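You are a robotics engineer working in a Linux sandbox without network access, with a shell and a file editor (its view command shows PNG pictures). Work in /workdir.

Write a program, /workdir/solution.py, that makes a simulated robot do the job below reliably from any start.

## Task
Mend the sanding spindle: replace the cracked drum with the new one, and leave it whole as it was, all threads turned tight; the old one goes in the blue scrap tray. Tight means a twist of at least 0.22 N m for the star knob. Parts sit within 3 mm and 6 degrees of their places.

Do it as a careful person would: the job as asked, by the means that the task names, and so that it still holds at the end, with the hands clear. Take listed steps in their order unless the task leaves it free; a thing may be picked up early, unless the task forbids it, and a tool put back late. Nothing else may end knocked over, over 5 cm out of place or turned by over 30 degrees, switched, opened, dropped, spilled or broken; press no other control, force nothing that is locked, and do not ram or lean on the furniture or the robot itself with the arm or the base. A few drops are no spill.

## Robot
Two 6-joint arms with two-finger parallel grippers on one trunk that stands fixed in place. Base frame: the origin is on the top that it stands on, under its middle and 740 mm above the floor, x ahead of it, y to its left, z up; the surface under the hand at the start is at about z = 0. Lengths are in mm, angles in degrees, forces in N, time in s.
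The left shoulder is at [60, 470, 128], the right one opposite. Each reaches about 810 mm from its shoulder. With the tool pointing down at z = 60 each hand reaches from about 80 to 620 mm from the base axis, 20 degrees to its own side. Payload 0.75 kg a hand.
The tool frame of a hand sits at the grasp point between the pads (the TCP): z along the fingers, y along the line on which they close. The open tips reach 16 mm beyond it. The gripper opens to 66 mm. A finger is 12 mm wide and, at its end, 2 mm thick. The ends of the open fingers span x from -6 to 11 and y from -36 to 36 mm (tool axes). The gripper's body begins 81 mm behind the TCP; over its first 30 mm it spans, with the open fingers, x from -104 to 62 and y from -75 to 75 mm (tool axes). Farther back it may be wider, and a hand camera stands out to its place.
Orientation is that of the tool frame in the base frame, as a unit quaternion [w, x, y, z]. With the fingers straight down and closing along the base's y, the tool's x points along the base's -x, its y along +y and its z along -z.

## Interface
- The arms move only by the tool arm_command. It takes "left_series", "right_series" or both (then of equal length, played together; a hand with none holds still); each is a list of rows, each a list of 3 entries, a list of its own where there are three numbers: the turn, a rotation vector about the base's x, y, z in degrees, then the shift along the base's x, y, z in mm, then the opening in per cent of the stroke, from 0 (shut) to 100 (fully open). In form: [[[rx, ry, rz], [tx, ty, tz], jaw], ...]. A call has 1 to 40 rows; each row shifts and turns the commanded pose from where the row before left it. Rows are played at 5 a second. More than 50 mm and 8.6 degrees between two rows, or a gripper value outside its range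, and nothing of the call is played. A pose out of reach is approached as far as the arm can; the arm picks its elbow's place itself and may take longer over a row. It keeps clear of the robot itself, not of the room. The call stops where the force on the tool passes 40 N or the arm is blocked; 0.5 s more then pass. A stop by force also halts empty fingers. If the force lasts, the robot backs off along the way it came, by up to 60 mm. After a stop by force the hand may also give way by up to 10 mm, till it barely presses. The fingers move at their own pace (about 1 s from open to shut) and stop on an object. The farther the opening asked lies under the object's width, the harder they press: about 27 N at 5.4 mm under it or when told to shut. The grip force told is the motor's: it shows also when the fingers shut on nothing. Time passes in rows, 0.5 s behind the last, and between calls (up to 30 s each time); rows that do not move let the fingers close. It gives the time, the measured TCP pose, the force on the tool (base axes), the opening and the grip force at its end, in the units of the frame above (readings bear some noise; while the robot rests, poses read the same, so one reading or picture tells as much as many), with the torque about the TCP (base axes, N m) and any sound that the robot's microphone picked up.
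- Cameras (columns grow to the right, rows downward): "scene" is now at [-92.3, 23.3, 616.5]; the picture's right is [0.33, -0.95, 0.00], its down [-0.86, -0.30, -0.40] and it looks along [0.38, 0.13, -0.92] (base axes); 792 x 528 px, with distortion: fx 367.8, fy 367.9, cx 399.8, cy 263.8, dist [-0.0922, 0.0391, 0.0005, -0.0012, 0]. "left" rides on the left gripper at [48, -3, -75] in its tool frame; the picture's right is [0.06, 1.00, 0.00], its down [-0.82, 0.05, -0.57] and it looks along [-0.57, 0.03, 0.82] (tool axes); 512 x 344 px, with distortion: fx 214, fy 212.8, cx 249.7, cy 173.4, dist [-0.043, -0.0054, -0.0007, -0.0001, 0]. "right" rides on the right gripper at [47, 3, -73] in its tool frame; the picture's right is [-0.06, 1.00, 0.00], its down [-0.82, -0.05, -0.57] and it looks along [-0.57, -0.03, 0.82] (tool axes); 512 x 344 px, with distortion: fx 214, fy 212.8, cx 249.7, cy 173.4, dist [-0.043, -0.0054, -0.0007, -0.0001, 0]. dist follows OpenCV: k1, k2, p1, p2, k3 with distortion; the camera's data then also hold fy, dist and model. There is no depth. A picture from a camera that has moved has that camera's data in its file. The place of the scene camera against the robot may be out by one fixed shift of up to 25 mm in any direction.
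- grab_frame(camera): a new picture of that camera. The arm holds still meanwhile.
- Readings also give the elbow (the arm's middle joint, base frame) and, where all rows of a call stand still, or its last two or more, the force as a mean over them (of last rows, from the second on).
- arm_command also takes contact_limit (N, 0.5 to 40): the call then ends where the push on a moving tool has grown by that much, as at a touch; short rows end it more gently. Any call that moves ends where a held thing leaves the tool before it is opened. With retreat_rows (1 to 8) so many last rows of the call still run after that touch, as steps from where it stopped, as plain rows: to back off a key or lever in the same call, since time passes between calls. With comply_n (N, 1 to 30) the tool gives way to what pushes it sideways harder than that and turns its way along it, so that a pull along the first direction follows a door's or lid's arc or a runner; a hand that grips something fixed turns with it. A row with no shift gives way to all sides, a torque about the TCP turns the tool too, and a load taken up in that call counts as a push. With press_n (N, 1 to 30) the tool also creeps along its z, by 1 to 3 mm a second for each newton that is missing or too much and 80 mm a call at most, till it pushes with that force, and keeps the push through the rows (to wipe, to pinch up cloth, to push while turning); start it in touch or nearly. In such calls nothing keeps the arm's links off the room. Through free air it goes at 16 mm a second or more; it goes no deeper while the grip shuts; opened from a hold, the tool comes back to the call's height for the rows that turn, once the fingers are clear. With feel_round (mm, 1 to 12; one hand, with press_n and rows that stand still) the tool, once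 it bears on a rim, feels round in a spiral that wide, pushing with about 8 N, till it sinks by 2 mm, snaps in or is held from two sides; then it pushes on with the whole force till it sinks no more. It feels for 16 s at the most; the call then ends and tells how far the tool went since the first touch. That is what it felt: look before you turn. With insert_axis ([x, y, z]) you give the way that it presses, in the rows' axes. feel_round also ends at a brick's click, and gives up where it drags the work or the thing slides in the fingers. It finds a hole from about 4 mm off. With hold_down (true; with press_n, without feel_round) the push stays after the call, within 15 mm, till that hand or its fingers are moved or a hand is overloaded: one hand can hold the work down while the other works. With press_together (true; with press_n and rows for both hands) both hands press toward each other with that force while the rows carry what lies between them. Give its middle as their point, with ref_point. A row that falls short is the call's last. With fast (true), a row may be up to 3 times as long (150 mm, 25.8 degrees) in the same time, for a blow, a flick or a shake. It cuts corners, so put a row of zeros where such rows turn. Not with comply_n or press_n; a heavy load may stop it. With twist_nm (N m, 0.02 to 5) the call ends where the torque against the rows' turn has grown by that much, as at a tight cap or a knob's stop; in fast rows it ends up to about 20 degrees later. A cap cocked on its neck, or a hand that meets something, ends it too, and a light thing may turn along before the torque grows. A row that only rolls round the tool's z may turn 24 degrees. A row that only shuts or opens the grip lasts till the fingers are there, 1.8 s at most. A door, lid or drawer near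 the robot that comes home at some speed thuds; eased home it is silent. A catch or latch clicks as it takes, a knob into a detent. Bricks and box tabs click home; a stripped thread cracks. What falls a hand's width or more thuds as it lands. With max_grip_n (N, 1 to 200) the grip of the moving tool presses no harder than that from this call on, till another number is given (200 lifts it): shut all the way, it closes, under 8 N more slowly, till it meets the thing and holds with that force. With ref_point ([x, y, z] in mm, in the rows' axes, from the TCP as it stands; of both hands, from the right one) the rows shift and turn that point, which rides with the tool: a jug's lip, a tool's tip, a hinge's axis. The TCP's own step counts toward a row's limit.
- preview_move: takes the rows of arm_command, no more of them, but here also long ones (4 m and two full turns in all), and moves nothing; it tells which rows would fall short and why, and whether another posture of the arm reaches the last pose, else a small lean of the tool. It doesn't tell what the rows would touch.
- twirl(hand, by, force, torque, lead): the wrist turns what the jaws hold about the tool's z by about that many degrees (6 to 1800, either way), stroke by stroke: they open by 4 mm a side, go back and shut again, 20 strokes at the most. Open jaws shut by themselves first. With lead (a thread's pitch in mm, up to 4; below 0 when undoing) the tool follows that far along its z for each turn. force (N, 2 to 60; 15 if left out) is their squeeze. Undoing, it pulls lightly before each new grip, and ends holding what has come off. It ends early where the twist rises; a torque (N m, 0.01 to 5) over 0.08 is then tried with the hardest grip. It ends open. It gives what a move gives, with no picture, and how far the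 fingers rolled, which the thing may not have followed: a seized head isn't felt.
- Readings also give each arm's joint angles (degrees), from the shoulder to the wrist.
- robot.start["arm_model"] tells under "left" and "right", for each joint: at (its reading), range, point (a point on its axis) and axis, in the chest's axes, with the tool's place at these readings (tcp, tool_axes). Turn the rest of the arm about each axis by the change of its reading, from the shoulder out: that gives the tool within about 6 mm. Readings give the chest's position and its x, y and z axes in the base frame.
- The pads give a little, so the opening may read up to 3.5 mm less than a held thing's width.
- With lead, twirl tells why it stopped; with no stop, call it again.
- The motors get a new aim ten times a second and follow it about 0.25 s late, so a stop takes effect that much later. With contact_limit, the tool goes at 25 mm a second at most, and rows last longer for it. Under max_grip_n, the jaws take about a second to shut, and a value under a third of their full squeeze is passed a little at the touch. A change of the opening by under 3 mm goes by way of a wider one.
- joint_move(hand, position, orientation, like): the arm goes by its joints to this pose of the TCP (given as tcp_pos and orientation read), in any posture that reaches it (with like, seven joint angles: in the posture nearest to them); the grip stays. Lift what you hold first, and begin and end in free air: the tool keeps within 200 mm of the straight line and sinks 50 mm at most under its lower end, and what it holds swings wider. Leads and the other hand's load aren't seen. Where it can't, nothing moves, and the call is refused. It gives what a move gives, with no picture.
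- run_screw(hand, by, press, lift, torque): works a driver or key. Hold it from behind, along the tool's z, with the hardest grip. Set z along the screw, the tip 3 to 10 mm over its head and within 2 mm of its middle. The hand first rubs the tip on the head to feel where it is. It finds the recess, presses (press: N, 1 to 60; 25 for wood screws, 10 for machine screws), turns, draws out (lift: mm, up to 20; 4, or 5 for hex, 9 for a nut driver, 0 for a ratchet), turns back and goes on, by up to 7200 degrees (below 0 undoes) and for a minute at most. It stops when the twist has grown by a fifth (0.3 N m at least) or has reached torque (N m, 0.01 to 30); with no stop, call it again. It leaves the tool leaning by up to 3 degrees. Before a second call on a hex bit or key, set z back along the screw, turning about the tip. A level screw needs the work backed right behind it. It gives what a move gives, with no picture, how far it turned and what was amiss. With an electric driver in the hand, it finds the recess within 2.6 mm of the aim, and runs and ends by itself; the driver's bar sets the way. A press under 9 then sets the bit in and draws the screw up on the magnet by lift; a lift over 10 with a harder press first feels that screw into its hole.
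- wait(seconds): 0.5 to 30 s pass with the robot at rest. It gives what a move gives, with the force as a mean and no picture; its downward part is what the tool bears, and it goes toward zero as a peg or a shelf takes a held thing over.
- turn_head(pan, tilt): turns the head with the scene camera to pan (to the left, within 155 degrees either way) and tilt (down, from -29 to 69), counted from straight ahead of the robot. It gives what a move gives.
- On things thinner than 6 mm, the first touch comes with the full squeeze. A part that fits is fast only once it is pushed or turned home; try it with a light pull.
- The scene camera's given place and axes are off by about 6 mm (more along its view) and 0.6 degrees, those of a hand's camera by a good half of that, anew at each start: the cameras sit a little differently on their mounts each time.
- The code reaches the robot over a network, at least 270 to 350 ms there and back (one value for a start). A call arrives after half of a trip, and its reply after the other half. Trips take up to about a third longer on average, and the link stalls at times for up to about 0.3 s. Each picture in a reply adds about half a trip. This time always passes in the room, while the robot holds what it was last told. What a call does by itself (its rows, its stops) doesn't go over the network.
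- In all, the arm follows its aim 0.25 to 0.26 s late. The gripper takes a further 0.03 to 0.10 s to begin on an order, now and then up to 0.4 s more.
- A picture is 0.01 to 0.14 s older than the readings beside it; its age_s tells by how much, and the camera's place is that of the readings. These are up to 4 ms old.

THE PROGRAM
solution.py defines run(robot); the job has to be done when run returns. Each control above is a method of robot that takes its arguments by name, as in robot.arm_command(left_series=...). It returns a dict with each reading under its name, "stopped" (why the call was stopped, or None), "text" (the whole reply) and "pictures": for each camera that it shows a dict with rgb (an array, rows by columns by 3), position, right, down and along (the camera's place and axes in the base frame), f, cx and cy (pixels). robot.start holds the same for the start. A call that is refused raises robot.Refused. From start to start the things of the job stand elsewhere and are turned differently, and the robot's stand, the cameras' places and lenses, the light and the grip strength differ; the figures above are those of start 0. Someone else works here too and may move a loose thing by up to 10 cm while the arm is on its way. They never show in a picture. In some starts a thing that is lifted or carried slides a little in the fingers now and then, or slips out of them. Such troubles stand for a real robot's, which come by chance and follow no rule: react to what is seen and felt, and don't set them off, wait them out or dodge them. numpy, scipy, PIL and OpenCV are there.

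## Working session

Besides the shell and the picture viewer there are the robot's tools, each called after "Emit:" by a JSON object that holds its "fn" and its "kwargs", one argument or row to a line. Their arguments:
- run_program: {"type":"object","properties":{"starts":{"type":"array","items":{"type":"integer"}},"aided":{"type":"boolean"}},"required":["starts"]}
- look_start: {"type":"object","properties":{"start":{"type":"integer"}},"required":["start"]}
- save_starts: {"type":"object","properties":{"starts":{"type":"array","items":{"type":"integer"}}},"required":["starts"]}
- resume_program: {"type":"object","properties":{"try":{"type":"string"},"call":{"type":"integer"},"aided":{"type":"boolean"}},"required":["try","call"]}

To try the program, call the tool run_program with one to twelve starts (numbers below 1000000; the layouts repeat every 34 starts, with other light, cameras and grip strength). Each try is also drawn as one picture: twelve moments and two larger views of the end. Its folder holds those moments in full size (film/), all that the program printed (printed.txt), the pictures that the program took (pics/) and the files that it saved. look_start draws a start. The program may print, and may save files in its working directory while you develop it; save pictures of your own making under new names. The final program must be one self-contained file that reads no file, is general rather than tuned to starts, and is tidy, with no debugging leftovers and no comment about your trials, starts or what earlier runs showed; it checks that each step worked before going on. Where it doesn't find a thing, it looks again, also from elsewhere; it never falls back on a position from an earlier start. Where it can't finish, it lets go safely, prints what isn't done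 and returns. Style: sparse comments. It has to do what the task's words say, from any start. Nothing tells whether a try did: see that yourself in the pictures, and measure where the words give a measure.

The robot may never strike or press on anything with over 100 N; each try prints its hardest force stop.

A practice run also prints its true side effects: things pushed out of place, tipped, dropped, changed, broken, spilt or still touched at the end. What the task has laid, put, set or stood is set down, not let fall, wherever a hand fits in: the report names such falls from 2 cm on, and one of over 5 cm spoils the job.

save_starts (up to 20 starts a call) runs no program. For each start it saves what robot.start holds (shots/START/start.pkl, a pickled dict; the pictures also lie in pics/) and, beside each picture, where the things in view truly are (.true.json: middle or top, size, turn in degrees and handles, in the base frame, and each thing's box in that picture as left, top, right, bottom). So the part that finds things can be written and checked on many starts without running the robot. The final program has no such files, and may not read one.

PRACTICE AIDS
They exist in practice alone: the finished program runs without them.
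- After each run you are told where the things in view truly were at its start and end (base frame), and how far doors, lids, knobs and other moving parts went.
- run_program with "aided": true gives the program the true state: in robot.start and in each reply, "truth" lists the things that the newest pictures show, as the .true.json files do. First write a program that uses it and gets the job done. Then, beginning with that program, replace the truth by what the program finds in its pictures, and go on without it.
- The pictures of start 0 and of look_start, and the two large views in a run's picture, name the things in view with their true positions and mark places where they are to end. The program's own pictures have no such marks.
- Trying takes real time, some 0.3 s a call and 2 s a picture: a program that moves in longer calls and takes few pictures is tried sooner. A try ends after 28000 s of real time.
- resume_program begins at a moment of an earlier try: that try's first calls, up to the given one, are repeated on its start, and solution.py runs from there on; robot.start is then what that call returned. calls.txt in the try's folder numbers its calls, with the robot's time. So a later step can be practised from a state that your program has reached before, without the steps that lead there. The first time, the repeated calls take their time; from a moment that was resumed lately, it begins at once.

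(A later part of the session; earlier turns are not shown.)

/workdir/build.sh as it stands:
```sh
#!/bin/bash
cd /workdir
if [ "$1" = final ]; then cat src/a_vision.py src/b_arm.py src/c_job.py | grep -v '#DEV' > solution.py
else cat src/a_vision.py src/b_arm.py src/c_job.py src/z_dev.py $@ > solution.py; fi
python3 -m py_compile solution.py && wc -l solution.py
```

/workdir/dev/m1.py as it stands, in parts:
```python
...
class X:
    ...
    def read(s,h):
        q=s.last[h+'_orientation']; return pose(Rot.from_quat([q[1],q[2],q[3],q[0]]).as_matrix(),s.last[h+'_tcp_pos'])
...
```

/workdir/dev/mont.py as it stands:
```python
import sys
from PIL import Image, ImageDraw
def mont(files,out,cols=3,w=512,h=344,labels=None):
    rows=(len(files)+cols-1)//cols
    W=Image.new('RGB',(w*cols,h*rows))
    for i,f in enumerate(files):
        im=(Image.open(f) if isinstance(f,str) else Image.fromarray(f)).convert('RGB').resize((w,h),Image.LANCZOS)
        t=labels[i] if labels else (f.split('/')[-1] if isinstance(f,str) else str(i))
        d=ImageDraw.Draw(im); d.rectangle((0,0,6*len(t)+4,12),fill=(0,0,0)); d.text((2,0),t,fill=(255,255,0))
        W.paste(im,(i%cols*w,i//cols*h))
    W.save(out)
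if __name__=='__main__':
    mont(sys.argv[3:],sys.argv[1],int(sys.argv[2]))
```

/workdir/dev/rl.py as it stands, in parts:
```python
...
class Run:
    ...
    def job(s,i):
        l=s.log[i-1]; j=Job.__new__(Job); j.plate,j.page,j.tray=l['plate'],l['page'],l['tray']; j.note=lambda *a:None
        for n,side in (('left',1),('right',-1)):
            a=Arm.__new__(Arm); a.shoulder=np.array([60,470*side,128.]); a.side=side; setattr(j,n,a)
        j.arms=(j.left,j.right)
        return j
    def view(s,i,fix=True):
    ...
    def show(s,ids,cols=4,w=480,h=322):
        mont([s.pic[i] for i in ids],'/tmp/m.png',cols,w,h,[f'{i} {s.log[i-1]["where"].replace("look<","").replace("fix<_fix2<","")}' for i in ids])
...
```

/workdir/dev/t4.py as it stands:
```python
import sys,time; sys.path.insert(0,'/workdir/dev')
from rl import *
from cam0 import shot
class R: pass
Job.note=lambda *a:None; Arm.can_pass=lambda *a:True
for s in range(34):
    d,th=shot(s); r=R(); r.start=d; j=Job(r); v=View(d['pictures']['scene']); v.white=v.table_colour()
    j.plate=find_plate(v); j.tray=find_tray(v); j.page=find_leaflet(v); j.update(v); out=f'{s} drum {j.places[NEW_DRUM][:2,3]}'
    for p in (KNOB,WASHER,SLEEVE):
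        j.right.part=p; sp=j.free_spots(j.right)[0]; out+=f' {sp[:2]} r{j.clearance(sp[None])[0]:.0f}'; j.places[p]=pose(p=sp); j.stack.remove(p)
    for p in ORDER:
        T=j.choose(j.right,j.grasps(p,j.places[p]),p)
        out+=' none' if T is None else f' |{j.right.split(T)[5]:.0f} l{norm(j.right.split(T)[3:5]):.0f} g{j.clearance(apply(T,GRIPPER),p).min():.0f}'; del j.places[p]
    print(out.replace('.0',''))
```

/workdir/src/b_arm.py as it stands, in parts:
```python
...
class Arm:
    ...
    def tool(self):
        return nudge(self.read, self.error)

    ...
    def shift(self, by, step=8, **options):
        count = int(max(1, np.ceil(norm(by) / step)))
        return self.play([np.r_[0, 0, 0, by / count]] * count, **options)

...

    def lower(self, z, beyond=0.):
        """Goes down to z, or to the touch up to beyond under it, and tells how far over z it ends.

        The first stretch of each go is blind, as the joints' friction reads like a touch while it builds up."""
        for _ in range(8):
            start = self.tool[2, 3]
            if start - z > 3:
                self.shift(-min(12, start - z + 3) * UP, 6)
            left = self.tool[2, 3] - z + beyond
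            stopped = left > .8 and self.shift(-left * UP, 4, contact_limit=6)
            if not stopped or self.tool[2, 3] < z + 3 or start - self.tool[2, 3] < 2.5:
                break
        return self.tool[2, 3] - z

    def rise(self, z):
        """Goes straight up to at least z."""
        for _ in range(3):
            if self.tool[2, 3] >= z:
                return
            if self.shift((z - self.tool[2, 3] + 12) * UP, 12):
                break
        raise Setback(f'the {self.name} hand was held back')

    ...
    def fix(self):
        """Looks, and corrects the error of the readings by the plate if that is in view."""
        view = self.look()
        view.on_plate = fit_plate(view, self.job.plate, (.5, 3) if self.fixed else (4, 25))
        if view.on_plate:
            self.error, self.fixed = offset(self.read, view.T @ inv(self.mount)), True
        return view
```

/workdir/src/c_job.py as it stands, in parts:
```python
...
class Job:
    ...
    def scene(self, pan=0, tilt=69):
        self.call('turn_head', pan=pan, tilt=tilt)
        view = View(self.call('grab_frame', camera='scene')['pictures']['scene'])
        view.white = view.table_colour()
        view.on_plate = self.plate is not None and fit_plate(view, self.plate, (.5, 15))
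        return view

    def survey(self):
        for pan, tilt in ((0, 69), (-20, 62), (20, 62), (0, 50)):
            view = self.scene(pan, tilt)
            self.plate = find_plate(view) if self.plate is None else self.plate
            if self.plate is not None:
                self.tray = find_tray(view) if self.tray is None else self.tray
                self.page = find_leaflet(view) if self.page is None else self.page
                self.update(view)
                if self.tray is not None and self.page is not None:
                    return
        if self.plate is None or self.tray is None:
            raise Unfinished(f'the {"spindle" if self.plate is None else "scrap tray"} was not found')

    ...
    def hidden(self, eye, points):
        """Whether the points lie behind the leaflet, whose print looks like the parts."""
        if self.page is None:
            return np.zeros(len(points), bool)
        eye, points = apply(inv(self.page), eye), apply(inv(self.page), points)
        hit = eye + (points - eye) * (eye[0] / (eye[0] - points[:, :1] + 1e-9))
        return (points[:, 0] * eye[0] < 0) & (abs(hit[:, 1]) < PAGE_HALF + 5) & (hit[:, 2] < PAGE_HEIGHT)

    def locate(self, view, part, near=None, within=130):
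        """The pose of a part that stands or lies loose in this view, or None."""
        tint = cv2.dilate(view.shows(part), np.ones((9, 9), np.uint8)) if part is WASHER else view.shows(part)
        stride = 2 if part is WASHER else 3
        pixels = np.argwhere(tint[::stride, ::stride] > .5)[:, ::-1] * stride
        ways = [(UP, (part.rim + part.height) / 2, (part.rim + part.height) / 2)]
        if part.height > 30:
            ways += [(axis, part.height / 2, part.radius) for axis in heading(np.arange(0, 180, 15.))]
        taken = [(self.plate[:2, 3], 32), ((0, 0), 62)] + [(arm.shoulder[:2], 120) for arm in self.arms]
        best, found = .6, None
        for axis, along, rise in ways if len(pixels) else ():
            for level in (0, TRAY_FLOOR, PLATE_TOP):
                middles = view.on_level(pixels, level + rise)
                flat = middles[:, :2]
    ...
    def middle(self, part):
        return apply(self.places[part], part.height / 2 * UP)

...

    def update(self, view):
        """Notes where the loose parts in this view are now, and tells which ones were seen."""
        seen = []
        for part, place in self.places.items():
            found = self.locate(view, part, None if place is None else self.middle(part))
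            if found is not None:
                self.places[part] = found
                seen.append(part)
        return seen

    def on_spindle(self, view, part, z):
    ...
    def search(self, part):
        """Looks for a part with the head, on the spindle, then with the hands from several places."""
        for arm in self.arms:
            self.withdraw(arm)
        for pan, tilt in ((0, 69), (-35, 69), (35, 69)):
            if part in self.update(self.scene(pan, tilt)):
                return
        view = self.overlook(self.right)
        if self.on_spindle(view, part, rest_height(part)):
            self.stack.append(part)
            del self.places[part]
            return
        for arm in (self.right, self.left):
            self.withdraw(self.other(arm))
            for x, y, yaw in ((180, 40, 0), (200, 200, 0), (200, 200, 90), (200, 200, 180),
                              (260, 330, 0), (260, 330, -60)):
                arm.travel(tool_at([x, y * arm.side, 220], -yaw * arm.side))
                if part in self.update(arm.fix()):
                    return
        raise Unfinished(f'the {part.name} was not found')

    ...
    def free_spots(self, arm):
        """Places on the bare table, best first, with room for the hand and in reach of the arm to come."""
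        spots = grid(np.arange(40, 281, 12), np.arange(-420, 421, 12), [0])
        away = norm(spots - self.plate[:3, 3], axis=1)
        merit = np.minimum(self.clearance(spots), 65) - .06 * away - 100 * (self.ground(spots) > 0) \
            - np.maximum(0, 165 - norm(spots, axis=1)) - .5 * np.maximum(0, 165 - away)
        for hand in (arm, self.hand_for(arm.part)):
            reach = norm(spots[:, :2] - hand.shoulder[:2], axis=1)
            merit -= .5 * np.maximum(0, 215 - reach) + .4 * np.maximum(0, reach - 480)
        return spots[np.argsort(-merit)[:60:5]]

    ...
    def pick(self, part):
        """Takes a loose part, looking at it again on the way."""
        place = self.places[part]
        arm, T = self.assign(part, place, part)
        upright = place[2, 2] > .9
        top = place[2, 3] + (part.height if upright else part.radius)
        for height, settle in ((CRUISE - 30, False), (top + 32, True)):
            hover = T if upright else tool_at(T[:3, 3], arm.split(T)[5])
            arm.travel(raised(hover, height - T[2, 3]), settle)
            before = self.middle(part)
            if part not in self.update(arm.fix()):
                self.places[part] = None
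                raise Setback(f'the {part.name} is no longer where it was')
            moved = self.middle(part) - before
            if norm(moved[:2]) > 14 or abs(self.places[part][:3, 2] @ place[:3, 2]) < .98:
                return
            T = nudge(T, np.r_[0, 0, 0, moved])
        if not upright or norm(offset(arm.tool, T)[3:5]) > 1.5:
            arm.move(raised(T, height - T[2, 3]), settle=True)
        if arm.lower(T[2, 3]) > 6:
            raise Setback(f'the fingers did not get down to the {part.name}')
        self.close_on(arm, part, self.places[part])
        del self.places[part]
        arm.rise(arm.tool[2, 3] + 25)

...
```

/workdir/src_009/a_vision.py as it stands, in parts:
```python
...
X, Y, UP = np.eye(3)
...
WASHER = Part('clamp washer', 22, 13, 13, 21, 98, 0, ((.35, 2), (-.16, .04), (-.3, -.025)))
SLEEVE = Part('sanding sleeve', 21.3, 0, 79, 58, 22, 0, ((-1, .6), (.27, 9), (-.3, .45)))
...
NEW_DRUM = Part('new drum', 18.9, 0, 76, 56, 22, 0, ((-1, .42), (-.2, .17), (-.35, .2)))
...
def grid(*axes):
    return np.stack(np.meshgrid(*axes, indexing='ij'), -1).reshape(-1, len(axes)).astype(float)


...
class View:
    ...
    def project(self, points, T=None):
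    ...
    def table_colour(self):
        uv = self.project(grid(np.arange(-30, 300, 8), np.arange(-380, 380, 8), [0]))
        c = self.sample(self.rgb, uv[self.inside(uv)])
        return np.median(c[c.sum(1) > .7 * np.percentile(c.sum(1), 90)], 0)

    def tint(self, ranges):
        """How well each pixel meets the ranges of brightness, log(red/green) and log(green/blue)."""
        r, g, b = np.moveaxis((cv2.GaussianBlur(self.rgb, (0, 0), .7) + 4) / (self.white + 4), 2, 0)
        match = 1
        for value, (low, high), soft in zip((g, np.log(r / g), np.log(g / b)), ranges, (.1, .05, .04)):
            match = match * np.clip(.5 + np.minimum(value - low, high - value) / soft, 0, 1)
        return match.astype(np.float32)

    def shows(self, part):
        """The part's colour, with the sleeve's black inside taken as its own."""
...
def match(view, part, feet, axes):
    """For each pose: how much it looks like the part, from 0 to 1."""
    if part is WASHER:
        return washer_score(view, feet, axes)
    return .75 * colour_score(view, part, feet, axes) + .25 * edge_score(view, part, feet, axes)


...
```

```bash
cd /workdir && grep -n -B6 -m2 SETBACK runs/010_start1/trace.txt | cut -c1-230; echo; grep -n -B7 SETBACK runs/010_start8/trace.txt | cut -c1-200 | sed -n '1,18p;36,70p'
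```

```text
131-116 look<fix<_fix2<centre_over<take_off  fix [ 0.4  3.2 -0.0  6.4  8.6  1.4]
132-117 move<centre_over<take_off<step t247 l [  3.4  -0.3 147.9   0.5  -0.2   0.2] F[ 0.1 -4.3  0.2] M[ 1.0 -0.3  0.3] w65.9  
133-118 look<fix<_fix2<centre_over<take_off  fix [ 0.4  3.2 -0.0  6.8  8.6  1.4]
134-        on_spindle cracked drum 0.97
135-119 shift<lower<take_off<step t248 l [  3.9  -1.0 138.2   0.2  -0.1   0.1] F[ 1.9 -7.8  3.4] M[2.3 0.0 0.0] w65.9  
136-120 shift<lower<take_off<step t253 l [ 3.2  0.9 82.2 -0.3 -0.1  0.1] F[ 0.7 -2.7  3.7] M[2.1 0.5 0.0] w65.9 contact_limit=6 
137:        SETBACK the fingers did not get down to the cracked drum
138-121 can_pass<choose<assign<take_off<step every row is in reach
139-122 move<travel<centre_over<take_off t258 l [  3.7   0.2 150.9  -0.3  -0.0   0.1] F[-0.1 -0.7  0.3] M[-0.1 -0.9 -0.2] w65.9  
140-123 look<fix<_fix2<centre_over<take_off  fix [ 0.4  3.2 -0.0  6.8  8.4  1.5]
141-        on_spindle cracked drum 0.99
142-124 shift<lower<take_off<step t260 l [  4.0  -0.2 140.7  -0.5   0.0  -0.0] F[ 2.3 -7.0  3.0] M[ 2.6 -0.1  0.1] w65.9  
143-125 shift<lower<take_off<step t264 l [ 3.1  0.6 83.6 -1.1 -0.1 -0.0] F[-0.2 -0.3  5.5] M[2.2 0.2 0.1] w65.9 contact_limit=6 
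144:        SETBACK the fingers did not get down to the cracked drum

72- 68 look<fix<_fix2<centre_over<take_off  fix [  1.0  -1.6   2.6 -15.7   2.8  -3.2]
73- 69 move<centre_over<take_off<step t154 r [  2.6   0.8 153.3   0.4   0.0   0.0] F[ 0.1 -0.3 -1.1] M[ 2.2 -0.2 -0.5] w66.0  
74- 70 look<fix<_fix2<centre_over<take_off  fix [  0.9  -1.7   2.8 -16.2   3.4  -3.2]
75- 71 move<centre_over<take_off<step t159 r [  3.5  -1.2 148.0  -0.1   0.0   0.2] F[ 1.7  1.7 -1.1] M[-0.5  0.4 -0.1] w66.0  
76-        on_spindle clamp washer 0.77
77- 72 shift<lower<take_off<step t161 r [  3.8  -0.1 141.2   0.5  -0.2   0.0] F[1.9 7.6 4.8] M[-3.0  0.9  0.2] w66.0  
78- 73 shift<lower<take_off<step t163 r [  3.8  -0.3 123.3   1.0  -0.3  -0.1] F[0.4 2.8 4.6] M[-2.7  0.8 -0.1] w66.0 contact_limit=6 
79:        SETBACK the fingers did not get down to the clamp washer
80- 74 can_pass<choose<assign<take_off<step every row is in reach
81- 75 move<travel<centre_over<take_off t168 r [  2.6   0.8 150.3   0.0  -0.1  -0.2] F[ 0.5  3.9 -1.8] M[ 1.1  0.2 -0.1] w66.0  
82- 76 look<fix<_fix2<centre_over<take_off  fix [  0.9  -1.6   2.6 -16.0   3.4  -3.2]
83-        on_spindle clamp washer 0.82
84- 77 shift<lower<take_off<step t170 r [  2.9   1.3 142.7   0.6  -0.1  -0.3] F[1.4 7.0 4.4] M[-3.2  1.3  0.0] w66.0  
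85- 78 shift<lower<take_off<step t172 r [  2.9   1.0 123.6   1.0  -0.3  -0.5] F[0.6 2.2 5.0] M[-3.1  1.2 -0.3] w66.0 contact_limit=6 
86:        SETBACK the fingers did not get down to the clamp washer
87- 79 can_pass<choose<assign<take_off<step every row is in reach
88- 80 move<travel<centre_over<take_off t177 r [  3.0  -0.6 147.9  -0.2   0.1   0.1] F[1.8 8.7 0.8] M[-1.4 -0.2  0.1] w66.0  
89- 81 look<fix<_fix2<centre_over<take_off  fix [  0.9  -1.4   2.6 -15.6   3.5  -3.2]
159-138 shift<lower<take_off<step t301 l [  4.1  -0.0 138.7   0.1   0.0   0.1] F[  2.3 -11.4   4.0] M[2.4 0.1 0.3] w66.0  
160-139 shift<lower<take_off<step t305 l [ 4.2 -0.3 86.0 -0.8 -0.2  0.1] F[ 0.0 -2.5  3.6] M[ 2.2  0.0 -0.2] w66.0 contact_limit=6 
161:        SETBACK the fingers did not get down to the cracked drum
--
230-190 shift<rise<put_on<deliver t409 r [  2.5  -0.1 154.7   1.3   0.6  -0.2] F[-0.2  0.6 -6.3] M[ 2.7 -0.3  0.0] w65.8  
231-191 look<fix<_fix2<put_on<deliver |new dru 180,-20,60,0,169  fix [  1.0  -2.1   2.8 -16.7   3.1  -3.3]
232-        on_spindle new drum 0.97
233-192 can_pass<choose<assign<pick<step every row is in reach
234-193 move<travel<pick<step t415 r [ 101.8 -383.4  180.4   14.4   -3.2 -100.3] F[0.4 0.0 5.0] M[-1.2  2.9  0.4] w65.8  
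235-194 look<fix<_fix2<pick<step  nofix
236-        locate clamp washer [  77.6 -236.4    1.8] [ 0.0 -0.0  1.0] 0.76 0.69
237:        SETBACK the sanding sleeve is no longer where it was
--
241-        locate star knob [ 147.0 -192.2   -0.3] [-0.0 -0.0  1.0] 0.89 0.75
242-        locate clamp washer [  86.1 -254.5   -0.1] [-0.0  0.0  1.0] 0.97 1.00
243-        locate sanding sleeve [ 269.9 -418.6   -1.2] [-0.0  0.0  1.0] 0.92 1.00
244-        locate cracked drum [100.6 243.7   2.7] [-0.0 -0.0  1.0] 0.79 0.47
245-198 can_pass<choose<assign<pick<step every row is in reach
246-199 move<travel<pick<step t429 r [ 106.1 -394.6  178.6   -0.1   -0.5  -99.7] F[1.0 0.1 5.4] M[-1.2  2.4  0.4] w65.8  
247-200 look<fix<_fix2<pick<step  nofix
248:        SETBACK the sanding sleeve is no longer where it was
```

```bash
cd /workdir && python3 - <<'E'
import sys; sys.path.insert(0,'dev')
from rl import *
r=Run('010_start8'); ids=[i for i in r.grabs if 'set_down' in r.log[i-1]['where']][4:6]+[194,200]; print(ids); r.show(ids,2,512,344)
print(r.log[199]['page'])
E
grep -n "set_down" runs/010_start8/trace.txt | cut -c1-200 | sed -n '19,32p'
```

```text
[122, 129, 194, 200]
[[   0.9    0.2    0.5  249.3]
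 [  -0.2    1.0   -0.1 -114.5]
 [  -0.5    0.0    0.9    0.0]
 [   0.0    0.0    0.0    1.0]]
121:106 shift<rise<set_down<deliver t224 r [ -78.3 -230.9   62.7   -3.5    2.8  180.2] F[ 0.1  0.1 -8.1] M[ 3.2 -0.4 -0.2] w66.0  
122:107 look<fix<_fix2<set_down<deliver |clamp w 102,-250,7,0,91  nofix
138:120 can_pass<choose<<genexpr><<genexpr><set_down every row is in reach
139:121 move<travel<set_down<deliver t263 r [ 102.7 -383.8  121.7   -0.8   -0.5 -130.3] F[1.1 0.0 4.6] M[0.2 2.8 0.0] w41.5  
140:122 look<fix<_fix2<set_down<deliver |sanding 285,-412,99,4,141  nofix
142:123 move<set_down<deliver<step t265 r [ 104.6 -383.4  105.7   -0.9   -0.4 -130.2] F[0.9 0.1 5.0] M[-0.4  3.2 -0.3] w41.5  
143:124 shift<lower<set_down<deliver t266 r [ 103.3 -383.8   94.3   -0.8   -0.5 -130.3] F[1.8 0.2 4.7] M[-0.3  3.5 -0.1] w41.5  
144:125 shift<lower<set_down<deliver t269 r [ 104.1 -383.8   61.3   -1.1   -0.5 -130.5] F[ 3.4 -0.9 -3.0] M[ 1.7 -4.0 -0.1] w41.5 contact_limit=6 stopped in row 10 (right hand): TOUCH
145:126 shift<lower<set_down<deliver t270 r [ 102.9 -383.8   61.2   -1.2   -0.3 -130.5] F[ 5.3  0.8 -3.2] M[ 0.7 -3.2  0.3] w41.5 seconds=0.8 
146:127 grip<release<set_down<deliver t272 r [ 102.5 -383.1   61.0   -0.9   -0.1 -130.0] F[ 5.0  1.1 -3.7] M[ 0.3 -3.5  0.5] w65.5  
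147:128 shift<rise<set_down<deliver t274 r [ 100.8 -384.3  126.5   -1.1    0.6 -130.0] F[ 0.5  1.3 -8.0] M[ 0.2 -3.0  0.1] w65.5  
148:129 look<fix<_fix2<set_down<deliver |sanding 284,-413,39,0,142  nofix
174:150 can_pass<choose<<genexpr><<genexpr><set_down every row is in reach
175:151 move<travel<set_down<scrap t328 l [-60.6 267.0 120.5  -1.1   0.5 -19.8] F[-0.4 -0.1  3.8] M[ 2.5 -0.3 -0.2] w36.7  
```

View /tmp/m.png

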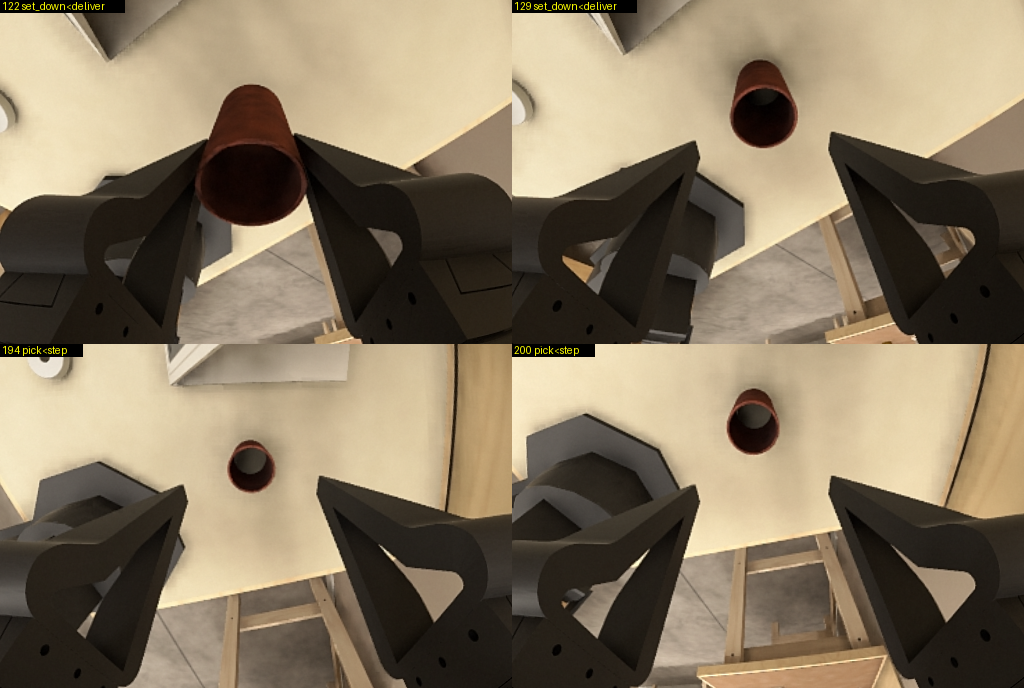

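```bash
cd /workdir && python3 - <<'E'
import sys; sys.path.insert(0,'dev')
from rl import *
r=Run('010_start8'); ims=[]
for i in (129,194,200):
    v=r.view(i); j=r.job(i); j.note=print; print(i,v.white,v.table_colour(),j.locate(v,SLEEVE))
    feet=grid(np.arange(250,310,3),np.arange(-440,-380,3),[0]); s=match(v,SLEEVE,feet,UP); print(s.max(),feet[s.argmax()],j.hidden(v.eye,feet[s.argmax()][None]+40*UP))
    ims.append((v.shows(SLEEVE)*255).astype(np.uint8)[...,None].repeat(3,2))
    uv=v.project(feet[s.argmax()]+39*UP).astype(int); print(uv,v.shows(SLEEVE)[uv[1],uv[0]],v.rgb[uv[1],uv[0]])
mont(ims,'/tmp/m.png',3,400,270,['']*3)
E
```

```text
locate sanding sleeve [ 266.0 -405.4   -0.7] [ 0.0 -0.0  1.0] 0.9774261 0.9444444444444444
129 [200.1 182.6 156.3] [231.8 216.0 179.4] [[   1.0    0.0    0.0  266.0]
 [   0.0    1.0   -0.0 -405.4]
 [  -0.0    0.0    1.0   -0.7]
 [   0.0    0.0    0.0    1.0]]
0.95624614 [ 265.0 -407.0    0.0] [False]
[248  99] 1.0 [17.0 15.0 10.0]
194 [200.1 182.6 156.3] [232.2 216.5 180.9] None
0.9328848 [ 265.0 -401.0    0.0] [False]
[249 118] 0.0 [57.0 50.0 40.0]
200 [200.1 182.6 156.3] [235.1 217.4 179.1] None
0.93137205 [ 265.0 -404.0    0.0] [False]
[240  74] 0.0 [53.0 46.0 37.0]
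```

View /tmp/m.png

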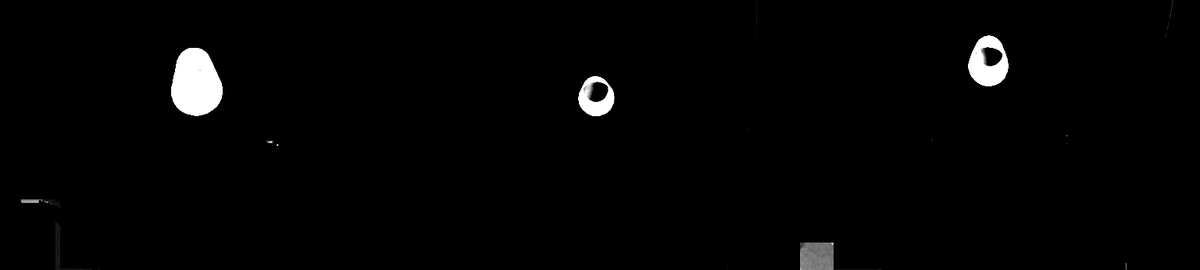

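```bash
cd /workdir && python3 - <<'E'
s=open('src/b_arm.py').read()
a=s.index("    def lower"); b=s.index("    def rise")
s=s[:a]+'''    def lower(self, z, beyond=0.):
        """Goes down to z, or to the touch up to beyond under it, and tells how far over z it ends.

        The first stretch of each go is blind, as the joints' friction reads like a touch while it builds up."""
        stopped = True
        for _ in range(8):
            start = self.tool[2, 3]
            if stopped and start - z > 3:
                self.shift(-min(14, start - z + 3) * UP, 6)
            left = self.tool[2, 3] - z + beyond
            if left < 1.2:
                break
            stopped = self.shift(-left * UP, 4, contact_limit=6)
            if stopped and (self.tool[2, 3] < z + 3 or start - self.tool[2, 3] < 2.5):
                break
        return self.tool[2, 3] - z

'''+s[b:]
open('src/b_arm.py','w').write(s)
s=open('src/c_job.py').read()
s=s.replace("""        tint = cv2.dilate(view.shows(part), np.ones((9, 9), np.uint8)) if part is WASHER else view.shows(part)
        stride = 2 if part is WASHER else 3
        pixels = np.argwhere(tint[::stride, ::stride] > .5)[:, ::-1] * stride
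""","""        stride, margin = (2, 9) if part is WASHER else (3, 1)
        mask = ndimage.binary_fill_holes(ndimage.maximum_filter(view.shows(part) > .5, margin))
        pixels = np.argwhere(mask[::stride, ::stride])[:, ::-1] * stride
""")
s=s.replace('''    def update(self, view):
        """Notes where the loose parts in this view are now, and tells which ones were seen."""
        seen = []
        for part, place in self.places.items():
            found = self.locate(view, part, None if place is None else self.middle(part))
            if found is not None:
                self.places[part] = found
                seen.append(part)
        return seen
''','''    def update(self, view, wanted=None):
        """Notes where loose parts are now (only the wanted one if the view is inexact); tells whether it shows."""
        seen = False
        for part, place in self.places.items():
            if view.on_plate or part is wanted:
                found = self.locate(view, part, None if place is None else self.middle(part))
                if found is not None:
                    self.places[part], seen = found, seen or part is wanted
        return seen
''')
s=s.replace("if part in self.update(self.scene(pan, tilt)):","if self.update(self.scene(pan, tilt), part):")
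s=s.replace("if part in self.update(arm.fix()):","if self.update(arm.fix(), part):")
s=s.replace("if part not in self.update(arm.fix()):","if not self.update(arm.fix(), part):")
s=s.replace("""        self.update(arm.fix())
        return True""","""        self.update(arm.fix(), part)
        return True""")
s=s.replace("""                self.update(view)
                if self.tray""","""                self.update(view, NEW_DRUM)
                if self.tray""")
s=s.replace("65) - .06 * away","65) - .08 * away")
open('src/c_job.py','w').write(s)
s=open('dev/t4.py').read().replace("j.update(v)","j.update(v,NEW_DRUM)").replace("print(out.replace('.0',''))","print(out)").replace("class R","np.set_printoptions(precision=0)\nclass R")
open('dev/t4.py','w').write(s)
E
./build.sh; grep -n -A14 "present" runs/010_start8/trace.txt | cut -c1-200 | sed -n '1,26p'; grep -h on_spindle runs/010*/trace.txt | sort | uniq -c
```

```text
1196 solution.py
206:173 move<travel<present<put_on t376 r [  2.1   1.5 210.5  -0.1   1.0   0.2] F[1.5 5.4 1.8] M[-1.8  1.2  0.2] w36.5  
207:174 look<fix<_fix2<present<put_on |new dru 181,-19,169,2,167  fix [  1.5  -2.0   2.5 -17.0   2.0  -2.6]
208-        inspect new drum [-0.1  0.3 -0.0  0.0 -0.1 -0.4] 0.83
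209:        present [ 1.4  0.4  0.6 -1.9  0.6  7.5]
210:175 move<present<put_on<deliver t381 r [  3.3   1.1 215.4   0.1   1.0  -0.1] F[ 3.1 10.5  2.9] M[-1.6 -0.2 -0.1] w36.5  
211:176 look<fix<_fix2<present<put_on |new dru 180,-19,173,1,168  fix [  1.3  -2.1   2.5 -16.9   2.7  -2.8]
212-        inspect new drum [-0.0 -0.1 -0.0 -0.0 -0.0  0.0] 0.85
213:        present [ 0.9  0.0  0.1 -0.9 -0.4  3.4]
214:177 move<present<put_on<deliver t386 r [  2.6   0.4 218.2   0.7   1.0  -0.2] F[ 4.1 10.4  3.2] M[-1.4 -0.1  0.3] w36.5  
215:178 look<fix<_fix2<present<put_on |new dru 179,-20,176,0,168  fix [  1.2  -2.2   2.4 -17.0   3.1  -2.6]
216-        inspect new drum [-0.0 -0.0 -0.0  0.0  0.0  0.1] 0.83
217:        present [ 0.1  0.0  0.0  0.1 -0.4  0.1]
218-179 shift<lower<put_on<deliver t388 r [  2.3   0.9 204.3   0.5   1.0  -0.2] F[ 5.7 16.8  4.3] M[-3.1  0.4 -0.2] w36.5  
219-180 shift<lower<put_on<deliver t393 r [  2.7   0.1 131.4   1.9   0.6  -0.4] F[-0.2 -2.1 -5.3] M[ 3.8  0.1 -0.3] w36.5 contact_limit=6 stopped in row 23 (right hand): TOUCH
220-181 shift<lower<put_on<deliver t395 r [  2.7   0.1 131.5   1.8   0.6  -0.4] F[ 1.7  6.7 -3.7] M[1.3 0.4 0.2] w36.5 seconds=0.8 
221-182 shift<lower<put_on<deliver t396 r [  2.7  -0.0 131.2   2.3   0.4  -0.3] F[2.3 5.2 9.7] M[-7.1  1.2 -0.1] w36.5  
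222-183 shift<lower<put_on<deliver t398 r [  2.7   0.1 111.6   2.8   0.4  -0.0] F[-1.6 -4.7 -4.1] M[ 3.5 -0.1 -0.3] w36.7 contact_limit=6 stopped in row 7 (right hand): TOUCH
223-184 shift<lower<put_on<deliver t400 r [  2.7   0.1 111.7   2.7   0.3  -0.0] F[-1.8 -4.9 -3.2] M[ 3.3 -0.2 -0.1] w36.7 seconds=0.8 
224-185 shift<lower<put_on<deliver t401 r [  2.8   0.3 108.9   2.9   0.2  -0.0] F[ 1.6  4.0 11.4] M[-9.1  2.9  0.1] w36.7  
225-186 shift<lower<put_on<deliver t403 r [  2.9   0.4 101.3   3.1   0.1  -0.0] F[-0.4 -2.2 -1.9] M[ 3.7 -0.3 -0.4] w36.7 contact_limit=6 stopped in row 4 (right hand): TOUCH
226-187 shift<lower<put_on<deliver t405 r [  2.8   0.2 101.4   3.0   0.3  -0.1] F[-0.4 -3.9 -3.5] M[ 3.1 -1.7 -0.1] w36.7 seconds=0.8 
227-        down -0.95
228-188 look<<lambda><put_on<deliver<step |new dru 180,-20,60,1,169 
229-189 grip<release<put_on<deliver t407 r [  3.0   0.1 101.4   3.0   0.3  -0.0] F[-0.2  0.8  0.3] M[ 0.7  0.5 -0.1] w65.8  
230-190 shift<rise<put_on<deliver t409 r [  2.5  -0.1 154.7   1.3   0.6  -0.2] F[-0.2  0.6 -6.3] M[ 2.7 -0.3  0.0] w65.8  
231-191 look<fix<_fix2<put_on<deliver |new dru 180,-20,60,0,169  fix [  1.0  -2.1   2.8 -16.7   3.1  -3.3]
      1         on_spindle clamp washer 0.70
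      1         on_spindle clamp washer 0.74
      1         on_spindle clamp washer 0.75
      1         on_spindle clamp washer 0.77
      1         on_spindle clamp washer 0.79
      1         on_spindle clamp washer 0.82
      2         on_spindle cracked drum 0.97
      6         on_spindle cracked drum 0.98
      1         on_spindle cracked drum 0.99
      1         on_spindle new drum 0.97
      1         on_spindle sanding sleeve 0.45
      1         on_spindle sanding sleeve 0.46
```

Emit:
{"fn": "run_program", "kwargs": {
  "starts": [1,8],
  "aided": true
}}

```text
start 1: the program ran to its end; ended at 635 s after 293 calls; force stops 0; side effects: none; picture: runs/011_start1/film.png
truly, at the start (base frame, mm): new drum middle [161.0, -137.0, 38.0], turned 55.0 degrees; sanding sleeve middle [180.0, -20.0, 61.0], turned -90.0 degrees; clamp washer middle [180.0, -20.0, 105.0], turned -90.0 degrees; star knob middle [180.0, -20.0, 123.0], turned -90.0 degrees; blue scrap tray top [120.0, 250.0, 4.0], turned -90.0 degrees; leaflet middle [403.0, -12.0, 133.0], turned -87.0 degrees; scrap tray middle [120.0, 250.0, 18.0], turned -90.0 degrees
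truly, at the end (base frame, mm): new drum middle [180.0, -20.0, 60.0], turned 135.0 degrees; sanding sleeve middle [180.0, -21.0, 61.0], turned -105.0 degrees; clamp washer middle [180.0, -20.0, 105.0], turned -157.0 degrees; star knob middle [180.0, -20.0, 128.0], turned -176.0 degrees; cracked drum middle [114.0, 248.0, 42.0], turned -102.0 degrees; blue scrap tray top [120.0, 251.0, 4.0], turned -90.0 degrees; scrap tray middle [120.0, 251.0, 18.0], turned -90.0 degrees; leaflet middle [403.0, -12.0, 133.0], turned -87.0 degrees

start 8: the program ran to its end; ended at 628 s after 294 calls; force stops 0; side effects: none; picture: runs/011_start8/film.png
truly, at the start (base frame, mm): new drum middle [24.0, -227.0, 38.0], turned -144.0 degrees; sanding sleeve middle [180.0, -20.0, 61.0], turned -90.0 degrees; clamp washer middle [180.0, -20.0, 105.0], turned -90.0 degrees; star knob middle [180.0, -20.0, 123.0], turned -90.0 degrees; blue scrap tray top [120.0, 250.0, 4.0], turned -90.0 degrees; leaflet middle [359.0, -131.0, 133.0], turned -103.0 degrees; scrap tray middle [120.0, 250.0, 18.0], turned -90.0 degrees
truly, at the end (base frame, mm): new drum middle [180.0, -20.0, 60.0], turned 165.0 degrees; sanding sleeve middle [180.0, -20.0, 61.0], turned -87.0 degrees; clamp washer middle [180.0, -20.0, 105.0], turned 83.0 degrees; star knob middle [180.0, -20.0, 130.0], turned 5.0 degrees; cracked drum middle [118.0, 249.0, 42.0], turned -102.0 degrees; blue scrap tray top [120.0, 251.0, 4.0], turned -90.0 degrees; scrap tray middle [120.0, 251.0, 18.0], turned -90.0 degrees; leaflet middle [359.0, -131.0, 133.0], turned -103.0 degrees
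Trying again: the clamp washer slipped out of the fingers.
Trying again: the clamp washer is no longer where it was.
```

```bash
cd /workdir; n=$(grep -n "put_on" runs/011_start1/trace.txt | head -1 | cut -d: -f1); tail -n +$n runs/011_start1/trace.txt | grep -v "locate\|seconds=0.8\|can_pass\|pick<" | sed 's/<deliver[<a-z]*//; s/look<fix<_fix2/fix/' | cut -c1-200 | tail -100
```

```text
193 shift<lower<put_on t418 r [  4.6  -0.7 181.8   1.7   0.5   0.3] F[3.1 9.6 3.5] M[-2.2  0.8 -0.1] w41.8  
194 shift<lower<put_on t420 r [  4.4  -0.7 151.3   2.3   0.4   0.2] F[-2.7 -6.1 -5.5] M[ 4.0 -0.9 -0.4] w41.8 contact_limit=6 stopped in row 11 (right hand): TOUCH
196 shift<lower<put_on t424 r [  4.5  -0.7 142.5   2.8   0.1   0.1] F[1.5 4.6 4.6] M[-2.1  0.6 -0.1] w41.8  
197 shift<lower<put_on t426 r [  3.9  -0.7 122.1   3.0   0.2   0.1] F[-1.7 -6.7 -4.7] M[ 2.6 -1.8  0.0] w41.8 contact_limit=6 stopped in row 8 (right hand): TOUCH
199 shift<lower<put_on t429 r [  4.1  -0.6 117.2   3.4   0.2  -0.0] F[0.5 5.4 7.2] M[-3.4 -0.1  0.1] w41.8  
200 shift<lower<put_on t430 r [  4.1  -0.7 116.1   3.6   0.0  -0.0] F[-2.4 -3.7 -3.9] M[ 2.5 -0.1 -0.3] w41.8 contact_limit=6 stopped in row 3 (right hand): TOUCH
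202 shift<lower<put_on t434 r [  3.9  -0.3 113.1   4.0  -0.1  -0.1] F[ 0.8  1.9 12.7] M[-7.5  1.8 -0.7] w41.8  
203 shift<lower<put_on t436 r [ 3.8 -0.1 86.2  4.3 -0.1 -0.1] F[-1.0 -2.6 -3.4] M[ 1.0 -2.6 -0.5] w42.0 contact_limit=6 stopped in row 8 (right hand): TOUCH
205 shift<lower<put_on t439 r [ 3.9  0.1 85.3  4.3  0.0 -0.3] F[0.5 1.8 5.5] M[-3.9  0.7  0.0] w42.0  
206 shift<lower<put_on t440 r [ 3.8 -0.1 84.0  4.3 -0.1 -0.3] F[-1.4 -5.7 -5.0] M[ 0.9 -1.6  0.1] w42.0 contact_limit=6 stopped in row 3 (right hand): TOUCH
        down 5.91
208 fix<put_on |new dru 180,-20,60,1,141 |sanding 180,-20,68,2,-90  fix [-1.5 -0.0  2.3 10.3 -2.9  0.3]
        inspect sanding sleeve [-1.2  0.9  0.0 -0.5 -0.8  0.3] 0.58
209 put_on t460 r [ 6.2  1.0 74.8  2.0  1.2  1.1] F[-3.2  2.4 14.8] M[-8.0  3.8  0.2] w41.8 press_n=8 feel_round=4 the right tool went since the first touch: [1.1, 1.3, -2.6]
210 shift<lower<put_on t462 r [ 5.7  0.3 74.5  2.1  1.0  1.1] F[-2.1 -6.9 -2.2] M[2.9 0.0 0.0] w41.8 contact_limit=6 stopped in row 3 (right hand): TOUCH
        down -3.59
212 look<<lambda><put_on |new dru 180,-20,60,0,142 |sanding 181,-20,62,0,-88 
213 grip<release<put_on t465 r [ 5.7  1.2 75.4  2.4  1.0  1.1] F[2.2 3.2 1.9] M[-2.1  1.5 -0.3] w65.7  
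214 shift<rise<put_on t468 r [  5.2   0.9 153.9   1.2   1.4   1.2] F[ 1.1  1.7 -5.4] M[2.9 0.2 0.1] w65.7  
215 shift<rise<put_on t469 r [  5.5   1.4 165.3   1.2   1.4   1.3] F[ 1.0  1.5 -5.1] M[ 2.4  0.5 -0.2] w65.7  
216 fix<put_on |sanding 181,-20,61,0,-88  fix [-1.4  0.2  2.3 10.6 -2.6  0.8]
        on_spindle sanding sleeve 0.55
226 fix |clamp w 82,-184,35,1,-30  fix [-1.2 -0.1  2.7 10.5 -4.5  0.7]
        inspect clamp washer [-0.7  0.1 -0.0  1.6 -0.3 -1.4] 0.86
228 move<travel<present<put_on t495 r [  6.0   1.3 151.8  -0.5  -0.5  -0.0] F[1.9 8.4 0.6] M[-1.5  1.0 -0.3] w43.0  
229 fix<present<put_on |clamp w 180,-18,137,2,-91  fix [-1.1 -0.0  2.2 10.4 -3.6  1.6]
        inspect clamp washer [ 0.2 -2.0  0.0 -0.1 -0.1 -0.1] 0.69
        present [ 1.0  2.5  0.6 -0.1 -1.9  7.1]
230 move<present<put_on t500 r [  7.4   0.6 160.3   0.4   1.9  -0.1] F[ 1.2  4.4 -0.5] M[ 0.5 -1.5 -0.1] w43.0  
231 fix<present<put_on |clamp w 181,-19,145,2,-90  fix [-1.1  0.0  2.2 10.4 -3.3  1.6]
        inspect clamp washer [-0.0  0.2 -0.0  0.2  0.0  0.1] 0.77
        present [-0.1 -0.1  0.1 -0.9 -0.7 -0.6]
232 move<present<put_on t505 r [  4.8  -0.0 159.3   0.5   2.0  -0.1] F[ 0.6  2.8 -0.5] M[0.5 0.4 0.0] w43.0  
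233 fix<present<put_on |clamp w 178,-20,144,2,-90  fix [-1.0  0.0  2.3 10.8 -3.6  1.3]
        inspect clamp washer [ 0.2 -0.3  0.0  0.1 -0.0 -0.3] 0.73
        present [-0.3  0.2  0.0  1.7  0.3  0.9]
234 move<present<put_on t510 r [  5.4   0.1 161.6   0.5   1.8   0.0] F[0.9 3.8 1.0] M[-1.0  1.0  0.1] w43.0  
235 fix<present<put_on |clamp w 179,-20,146,2,-90  fix [-1.0  0.0  2.3 10.5 -3.6  1.3]
        inspect clamp washer [ 0.0  0.1 -0.0 -0.1  0.1  0.2] 0.75
        present [-0.3  0.2  0.0  1.4  0.2 -2.1]
236 move<present<put_on t515 r [  7.4  -0.4 158.1  -0.0   2.1  -0.0] F[-0.3  0.4 -0.4] M[-1.9 -0.4  0.0] w43.0  
237 fix<present<put_on |clamp w 181,-20,143,3,-90  fix [-1.0  0.1  2.3 10.6 -3.6  1.4]
        inspect clamp washer [-0.1 -0.4 -0.0  0.1 -0.0 -0.1] 0.77
        present [ 0.5  0.3  0.0 -1.1  0.7  1.5]
238 move<present<put_on t520 r [  5.7   1.5 159.5   0.4   2.5   0.0] F[ 1.1  4.8 -1.0] M[0.0 0.7 0.0] w43.0  
239 shift<lower<put_on t522 r [  6.1   2.2 149.7   1.0   2.4  -0.1] F[1.7 5.5 2.6] M[-2.2  1.2  0.2] w43.0  
240 shift<lower<put_on t525 r [  6.8  -0.0 120.0   1.2   2.1   0.0] F[-0.5 -3.3 -1.0] M[ 2.8 -2.2  0.0] w43.0 contact_limit=6 stopped in row 11 (right hand): TOUCH
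        down 0.91
242 look<<lambda><put_on |clamp w 180,-20,105,1,-90 
243 grip<release<put_on t528 r [  6.3  -0.6 121.9   1.0   2.4   0.0] F[ -2.3 -12.1  -2.6] M[ 2.7 -0.1 -0.4] w65.9  
244 shift<rise<put_on t530 r [  6.4   0.5 155.6  -0.0   2.6   0.0] F[-0.3 -1.3 -6.3] M[2.2 0.4 0.0] w65.9  
245 fix<put_on |clamp w 180,-20,105,0,-90  fix [-1.0  0.2  2.3 10.7 -3.6  1.3]
        on_spindle clamp washer 0.52
256 fix |star kn 238,-185,39,2,3  fix [-1.5  0.7  2.8  8.4 -3.1  0.6]
        inspect star knob [ 0.7  1.8 -0.0  1.2 -0.2 -1.6] 0.90
258 move<travel<present<put_on t562 r [  1.1   1.5 157.7   0.3   3.3 179.8] F[0.1 4.8 0.3] M[ 0.6 -1.3  0.2] w37.8  
259 fix<present<put_on |star kn 184,-19,145,3,72  fix [-1.4  0.3  2.5  9.9 -4.2  1.2]
        inspect star knob [-0.0  0.2 -0.0 -0.1  0.0 -2.3] 0.83
        present [ 0.4 -0.5  0.6 -5.0 -0.8  6.2]
260 move<present<put_on t567 r [ -3.1  -1.5 161.5   0.5   2.6 180.0] F[ 0.0  0.7 -2.7] M[0.9 0.7 0.0] w37.4  
261 fix<present<put_on |star kn 178,-21,148,2,69  fix [-1.3  0.2  2.2  9.5 -4.2  1.2]
        inspect star knob [ 0.2 -0.2 -0.0  0.0  0.1  0.3] 0.85
        present [ 0.5 -0.2  0.1  0.5  1.6  2.2]
262 move<present<put_on t572 r [ -0.7   0.5 166.5   1.2   2.4 179.9] F[2.6 9.5 2.3] M[-1.5  0.3  0.0] w37.4  
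263 fix<present<put_on |star kn 181,-19,153,2,69  fix [-1.4  0.0  2.2  9.3 -4.4  1.3]
        inspect star knob [ 0.3 -0.3  0.0  0.1  0.1 -0.1] 0.85
        present [ 0.3 -0.3  0.1 -1.9 -1.1 -2.3]
264 move<present<put_on t577 r [ -2.2  -0.7 163.9   0.8   2.2 180.0] F[1.2 4.5 0.3] M[-0.4  0.9  0.0] w37.4  
265 fix<present<put_on |star kn 180,-20,151,2,69  fix [-1.5 -0.0  2.2  9.1 -4.1  1.6]
        inspect star knob [ 0.3 -0.1  0.0  0.0  0.1  0.0] 0.81
        present [ 0.8 -0.3 -0.0 -0.5 -0.2  0.0]
266 shift<lower<put_on t579 r [ -2.5  -1.0 152.2   0.9   2.1 179.9] F[2.0 8.8 2.1] M[-2.1  1.0  0.0] w37.4  
267 shift<lower<put_on t581 r [ -2.1  -0.9 145.3   1.4   1.8 180.0] F[-1.8 -5.0 -3.9] M[-1.2 -0.1 -0.3] w37.4 contact_limit=6 stopped in row 5 (right hand): TOUCH
        down -0.75
269 look<<lambda><put_on |star kn 180,-20,132,0,68 
270 shift<screw_down<put_on t584 r [ -2.1  -0.9 145.1   1.9   1.7 180.0] F[ 1.8  8.5 13.2] M[-7.8  0.8  0.4] w37.4  
271 roll<screw_down<put_on t587 r [ -0.2  -1.6 142.4   0.4   2.4 -74.3] F[-0.4  1.6 10.5] M[-1.8 -4.7  0.6] w37.4 twist_nm=0.3 
272 look<<lambda><screw_down<put_on |star kn 180,-20,131,0,172 
273 grip<screw_down<put_on t589 r [ -1.8  -0.5 141.9   0.8   3.1 -75.0] F[0.8 1.9 4.3] M[-2.7 -0.1  0.6] w56.3  
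274 roll<screw_down<put_on t593 r [ -3.1  -1.4 129.4   0.3   2.6 224.8] F[ 1.0  4.4 -2.3] M[ 0.0 -1.2  0.0] w56.3  
275 grip<screw_down<put_on t594 r [ -2.1  -1.7 129.7   0.3   2.6 224.7] F[ 1.9  8.9 -0.1] M[-2.4  0.6  0.1] w34.9  
276 roll<screw_down<put_on t598 r [ -0.6  -1.7 129.0  -1.0   2.8 -72.8] F[ 2.4 10.5  0.0] M[ 4.0 -7.5  2.9] w34.9 twist_nm=0.3 
277 look<<lambda><screw_down<put_on |new dru 180,-20,60,0,141 |clamp w 180,-20,105,2,-109 |star kn 180,-20,130,0,-123 
278 grip<screw_down<put_on t600 r [ -3.3  -0.8 129.9  -0.7   3.3 -75.1] F[1.8 8.0 0.3] M[-2.4  0.5  0.3] w55.9  
279 roll<screw_down<put_on t603 r [ -2.1  -0.3 130.2   0.5   2.8 224.0] F[ 3.2 10.4 -1.0] M[ 0.9 -0.5  0.3] w55.9  
280 grip<screw_down<put_on t604 r [ -1.0  -0.7 130.4   0.5   2.7 224.4] F[ 3.8 13.0  0.3] M[-2.4  0.2 -0.1] w35.1  
281 roll<screw_down<put_on t608 r [ -0.7  -0.6 128.8  -0.3   2.5 -72.6] F[ 4.1 12.4  0.0] M[ 1.8 -6.4  3.1] w35.1 twist_nm=0.3 
282 look<<lambda><screw_down<put_on |new dru 180,-20,60,0,140 |clamp w 180,-20,105,2,-112 |star kn 180,-20,128,0,-59 
283 grip<screw_down<put_on t610 r [ -2.7  -0.5 129.6  -0.2   3.1 -75.2] F[ 1.8  6.2 -1.0] M[ 0.6  0.3 -0.4] w56.1  
284 roll<screw_down<put_on t614 r [ -2.5   0.2 127.8   0.3   2.5 224.5] F[ 1.2  4.7 -3.1] M[ 2.3 -1.6  0.2] w56.1  
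285 grip<screw_down<put_on t620 r [  1.3  -1.0 128.5   0.3   2.4 224.4] F[ 2.4  5.6 -4.7] M[-5.5 -4.5 -0.7] w38.9  
286 roll<screw_down<put_on t622 r [ 25.2 -15.4 128.1  -1.4   0.5 149.8] F[ 0.5 -9.4  0.1] M[0.2 1.4 0.7] w8.0 twist_nm=0.3 stopped in row 5 (right hand): the torque grew by the amount asked; the comma
287 look<<lambda><screw_down<put_on |new dru 180,-20,60,0,135 |sanding 180,-21,61,0,-105 |clamp w 180,-20,105,0,-157 |star kn 180,-20,128,0,-167 
288 grip<screw_down<put_on t624 r [ 17.4 -10.7 128.3  -0.8   0.6 150.8] F[-1.9 -4.5 -1.0] M[ 1.1 -1.4 -0.1] w56.5  
289 grip<release<screw_down<put_on t626 r [ 17.0 -10.7 128.4  -0.8   0.7 150.6] F[-1.8 -3.1 -1.0] M[ 2.1 -1.7  0.1] w65.9  
290 shift<rise<screw_down<put_on t627 r [ 17.2  -9.9 169.2  -1.9   1.0 150.9] F[-0.4  0.0 -5.4] M[ 2.1 -0.9 -0.1] w65.9  
291 move<travel<withdraw<review t633 r [   8.4 -301.0  295.8   -2.0   -0.4    1.2] F[3.8 4.8 3.3] M[ 1.3 -1.3  0.3] w65.9  
292 scene<review<step 
293 scene<review<step |star kn 180,-20,128,0,-176 
        on_spindle star knob 0.99
```

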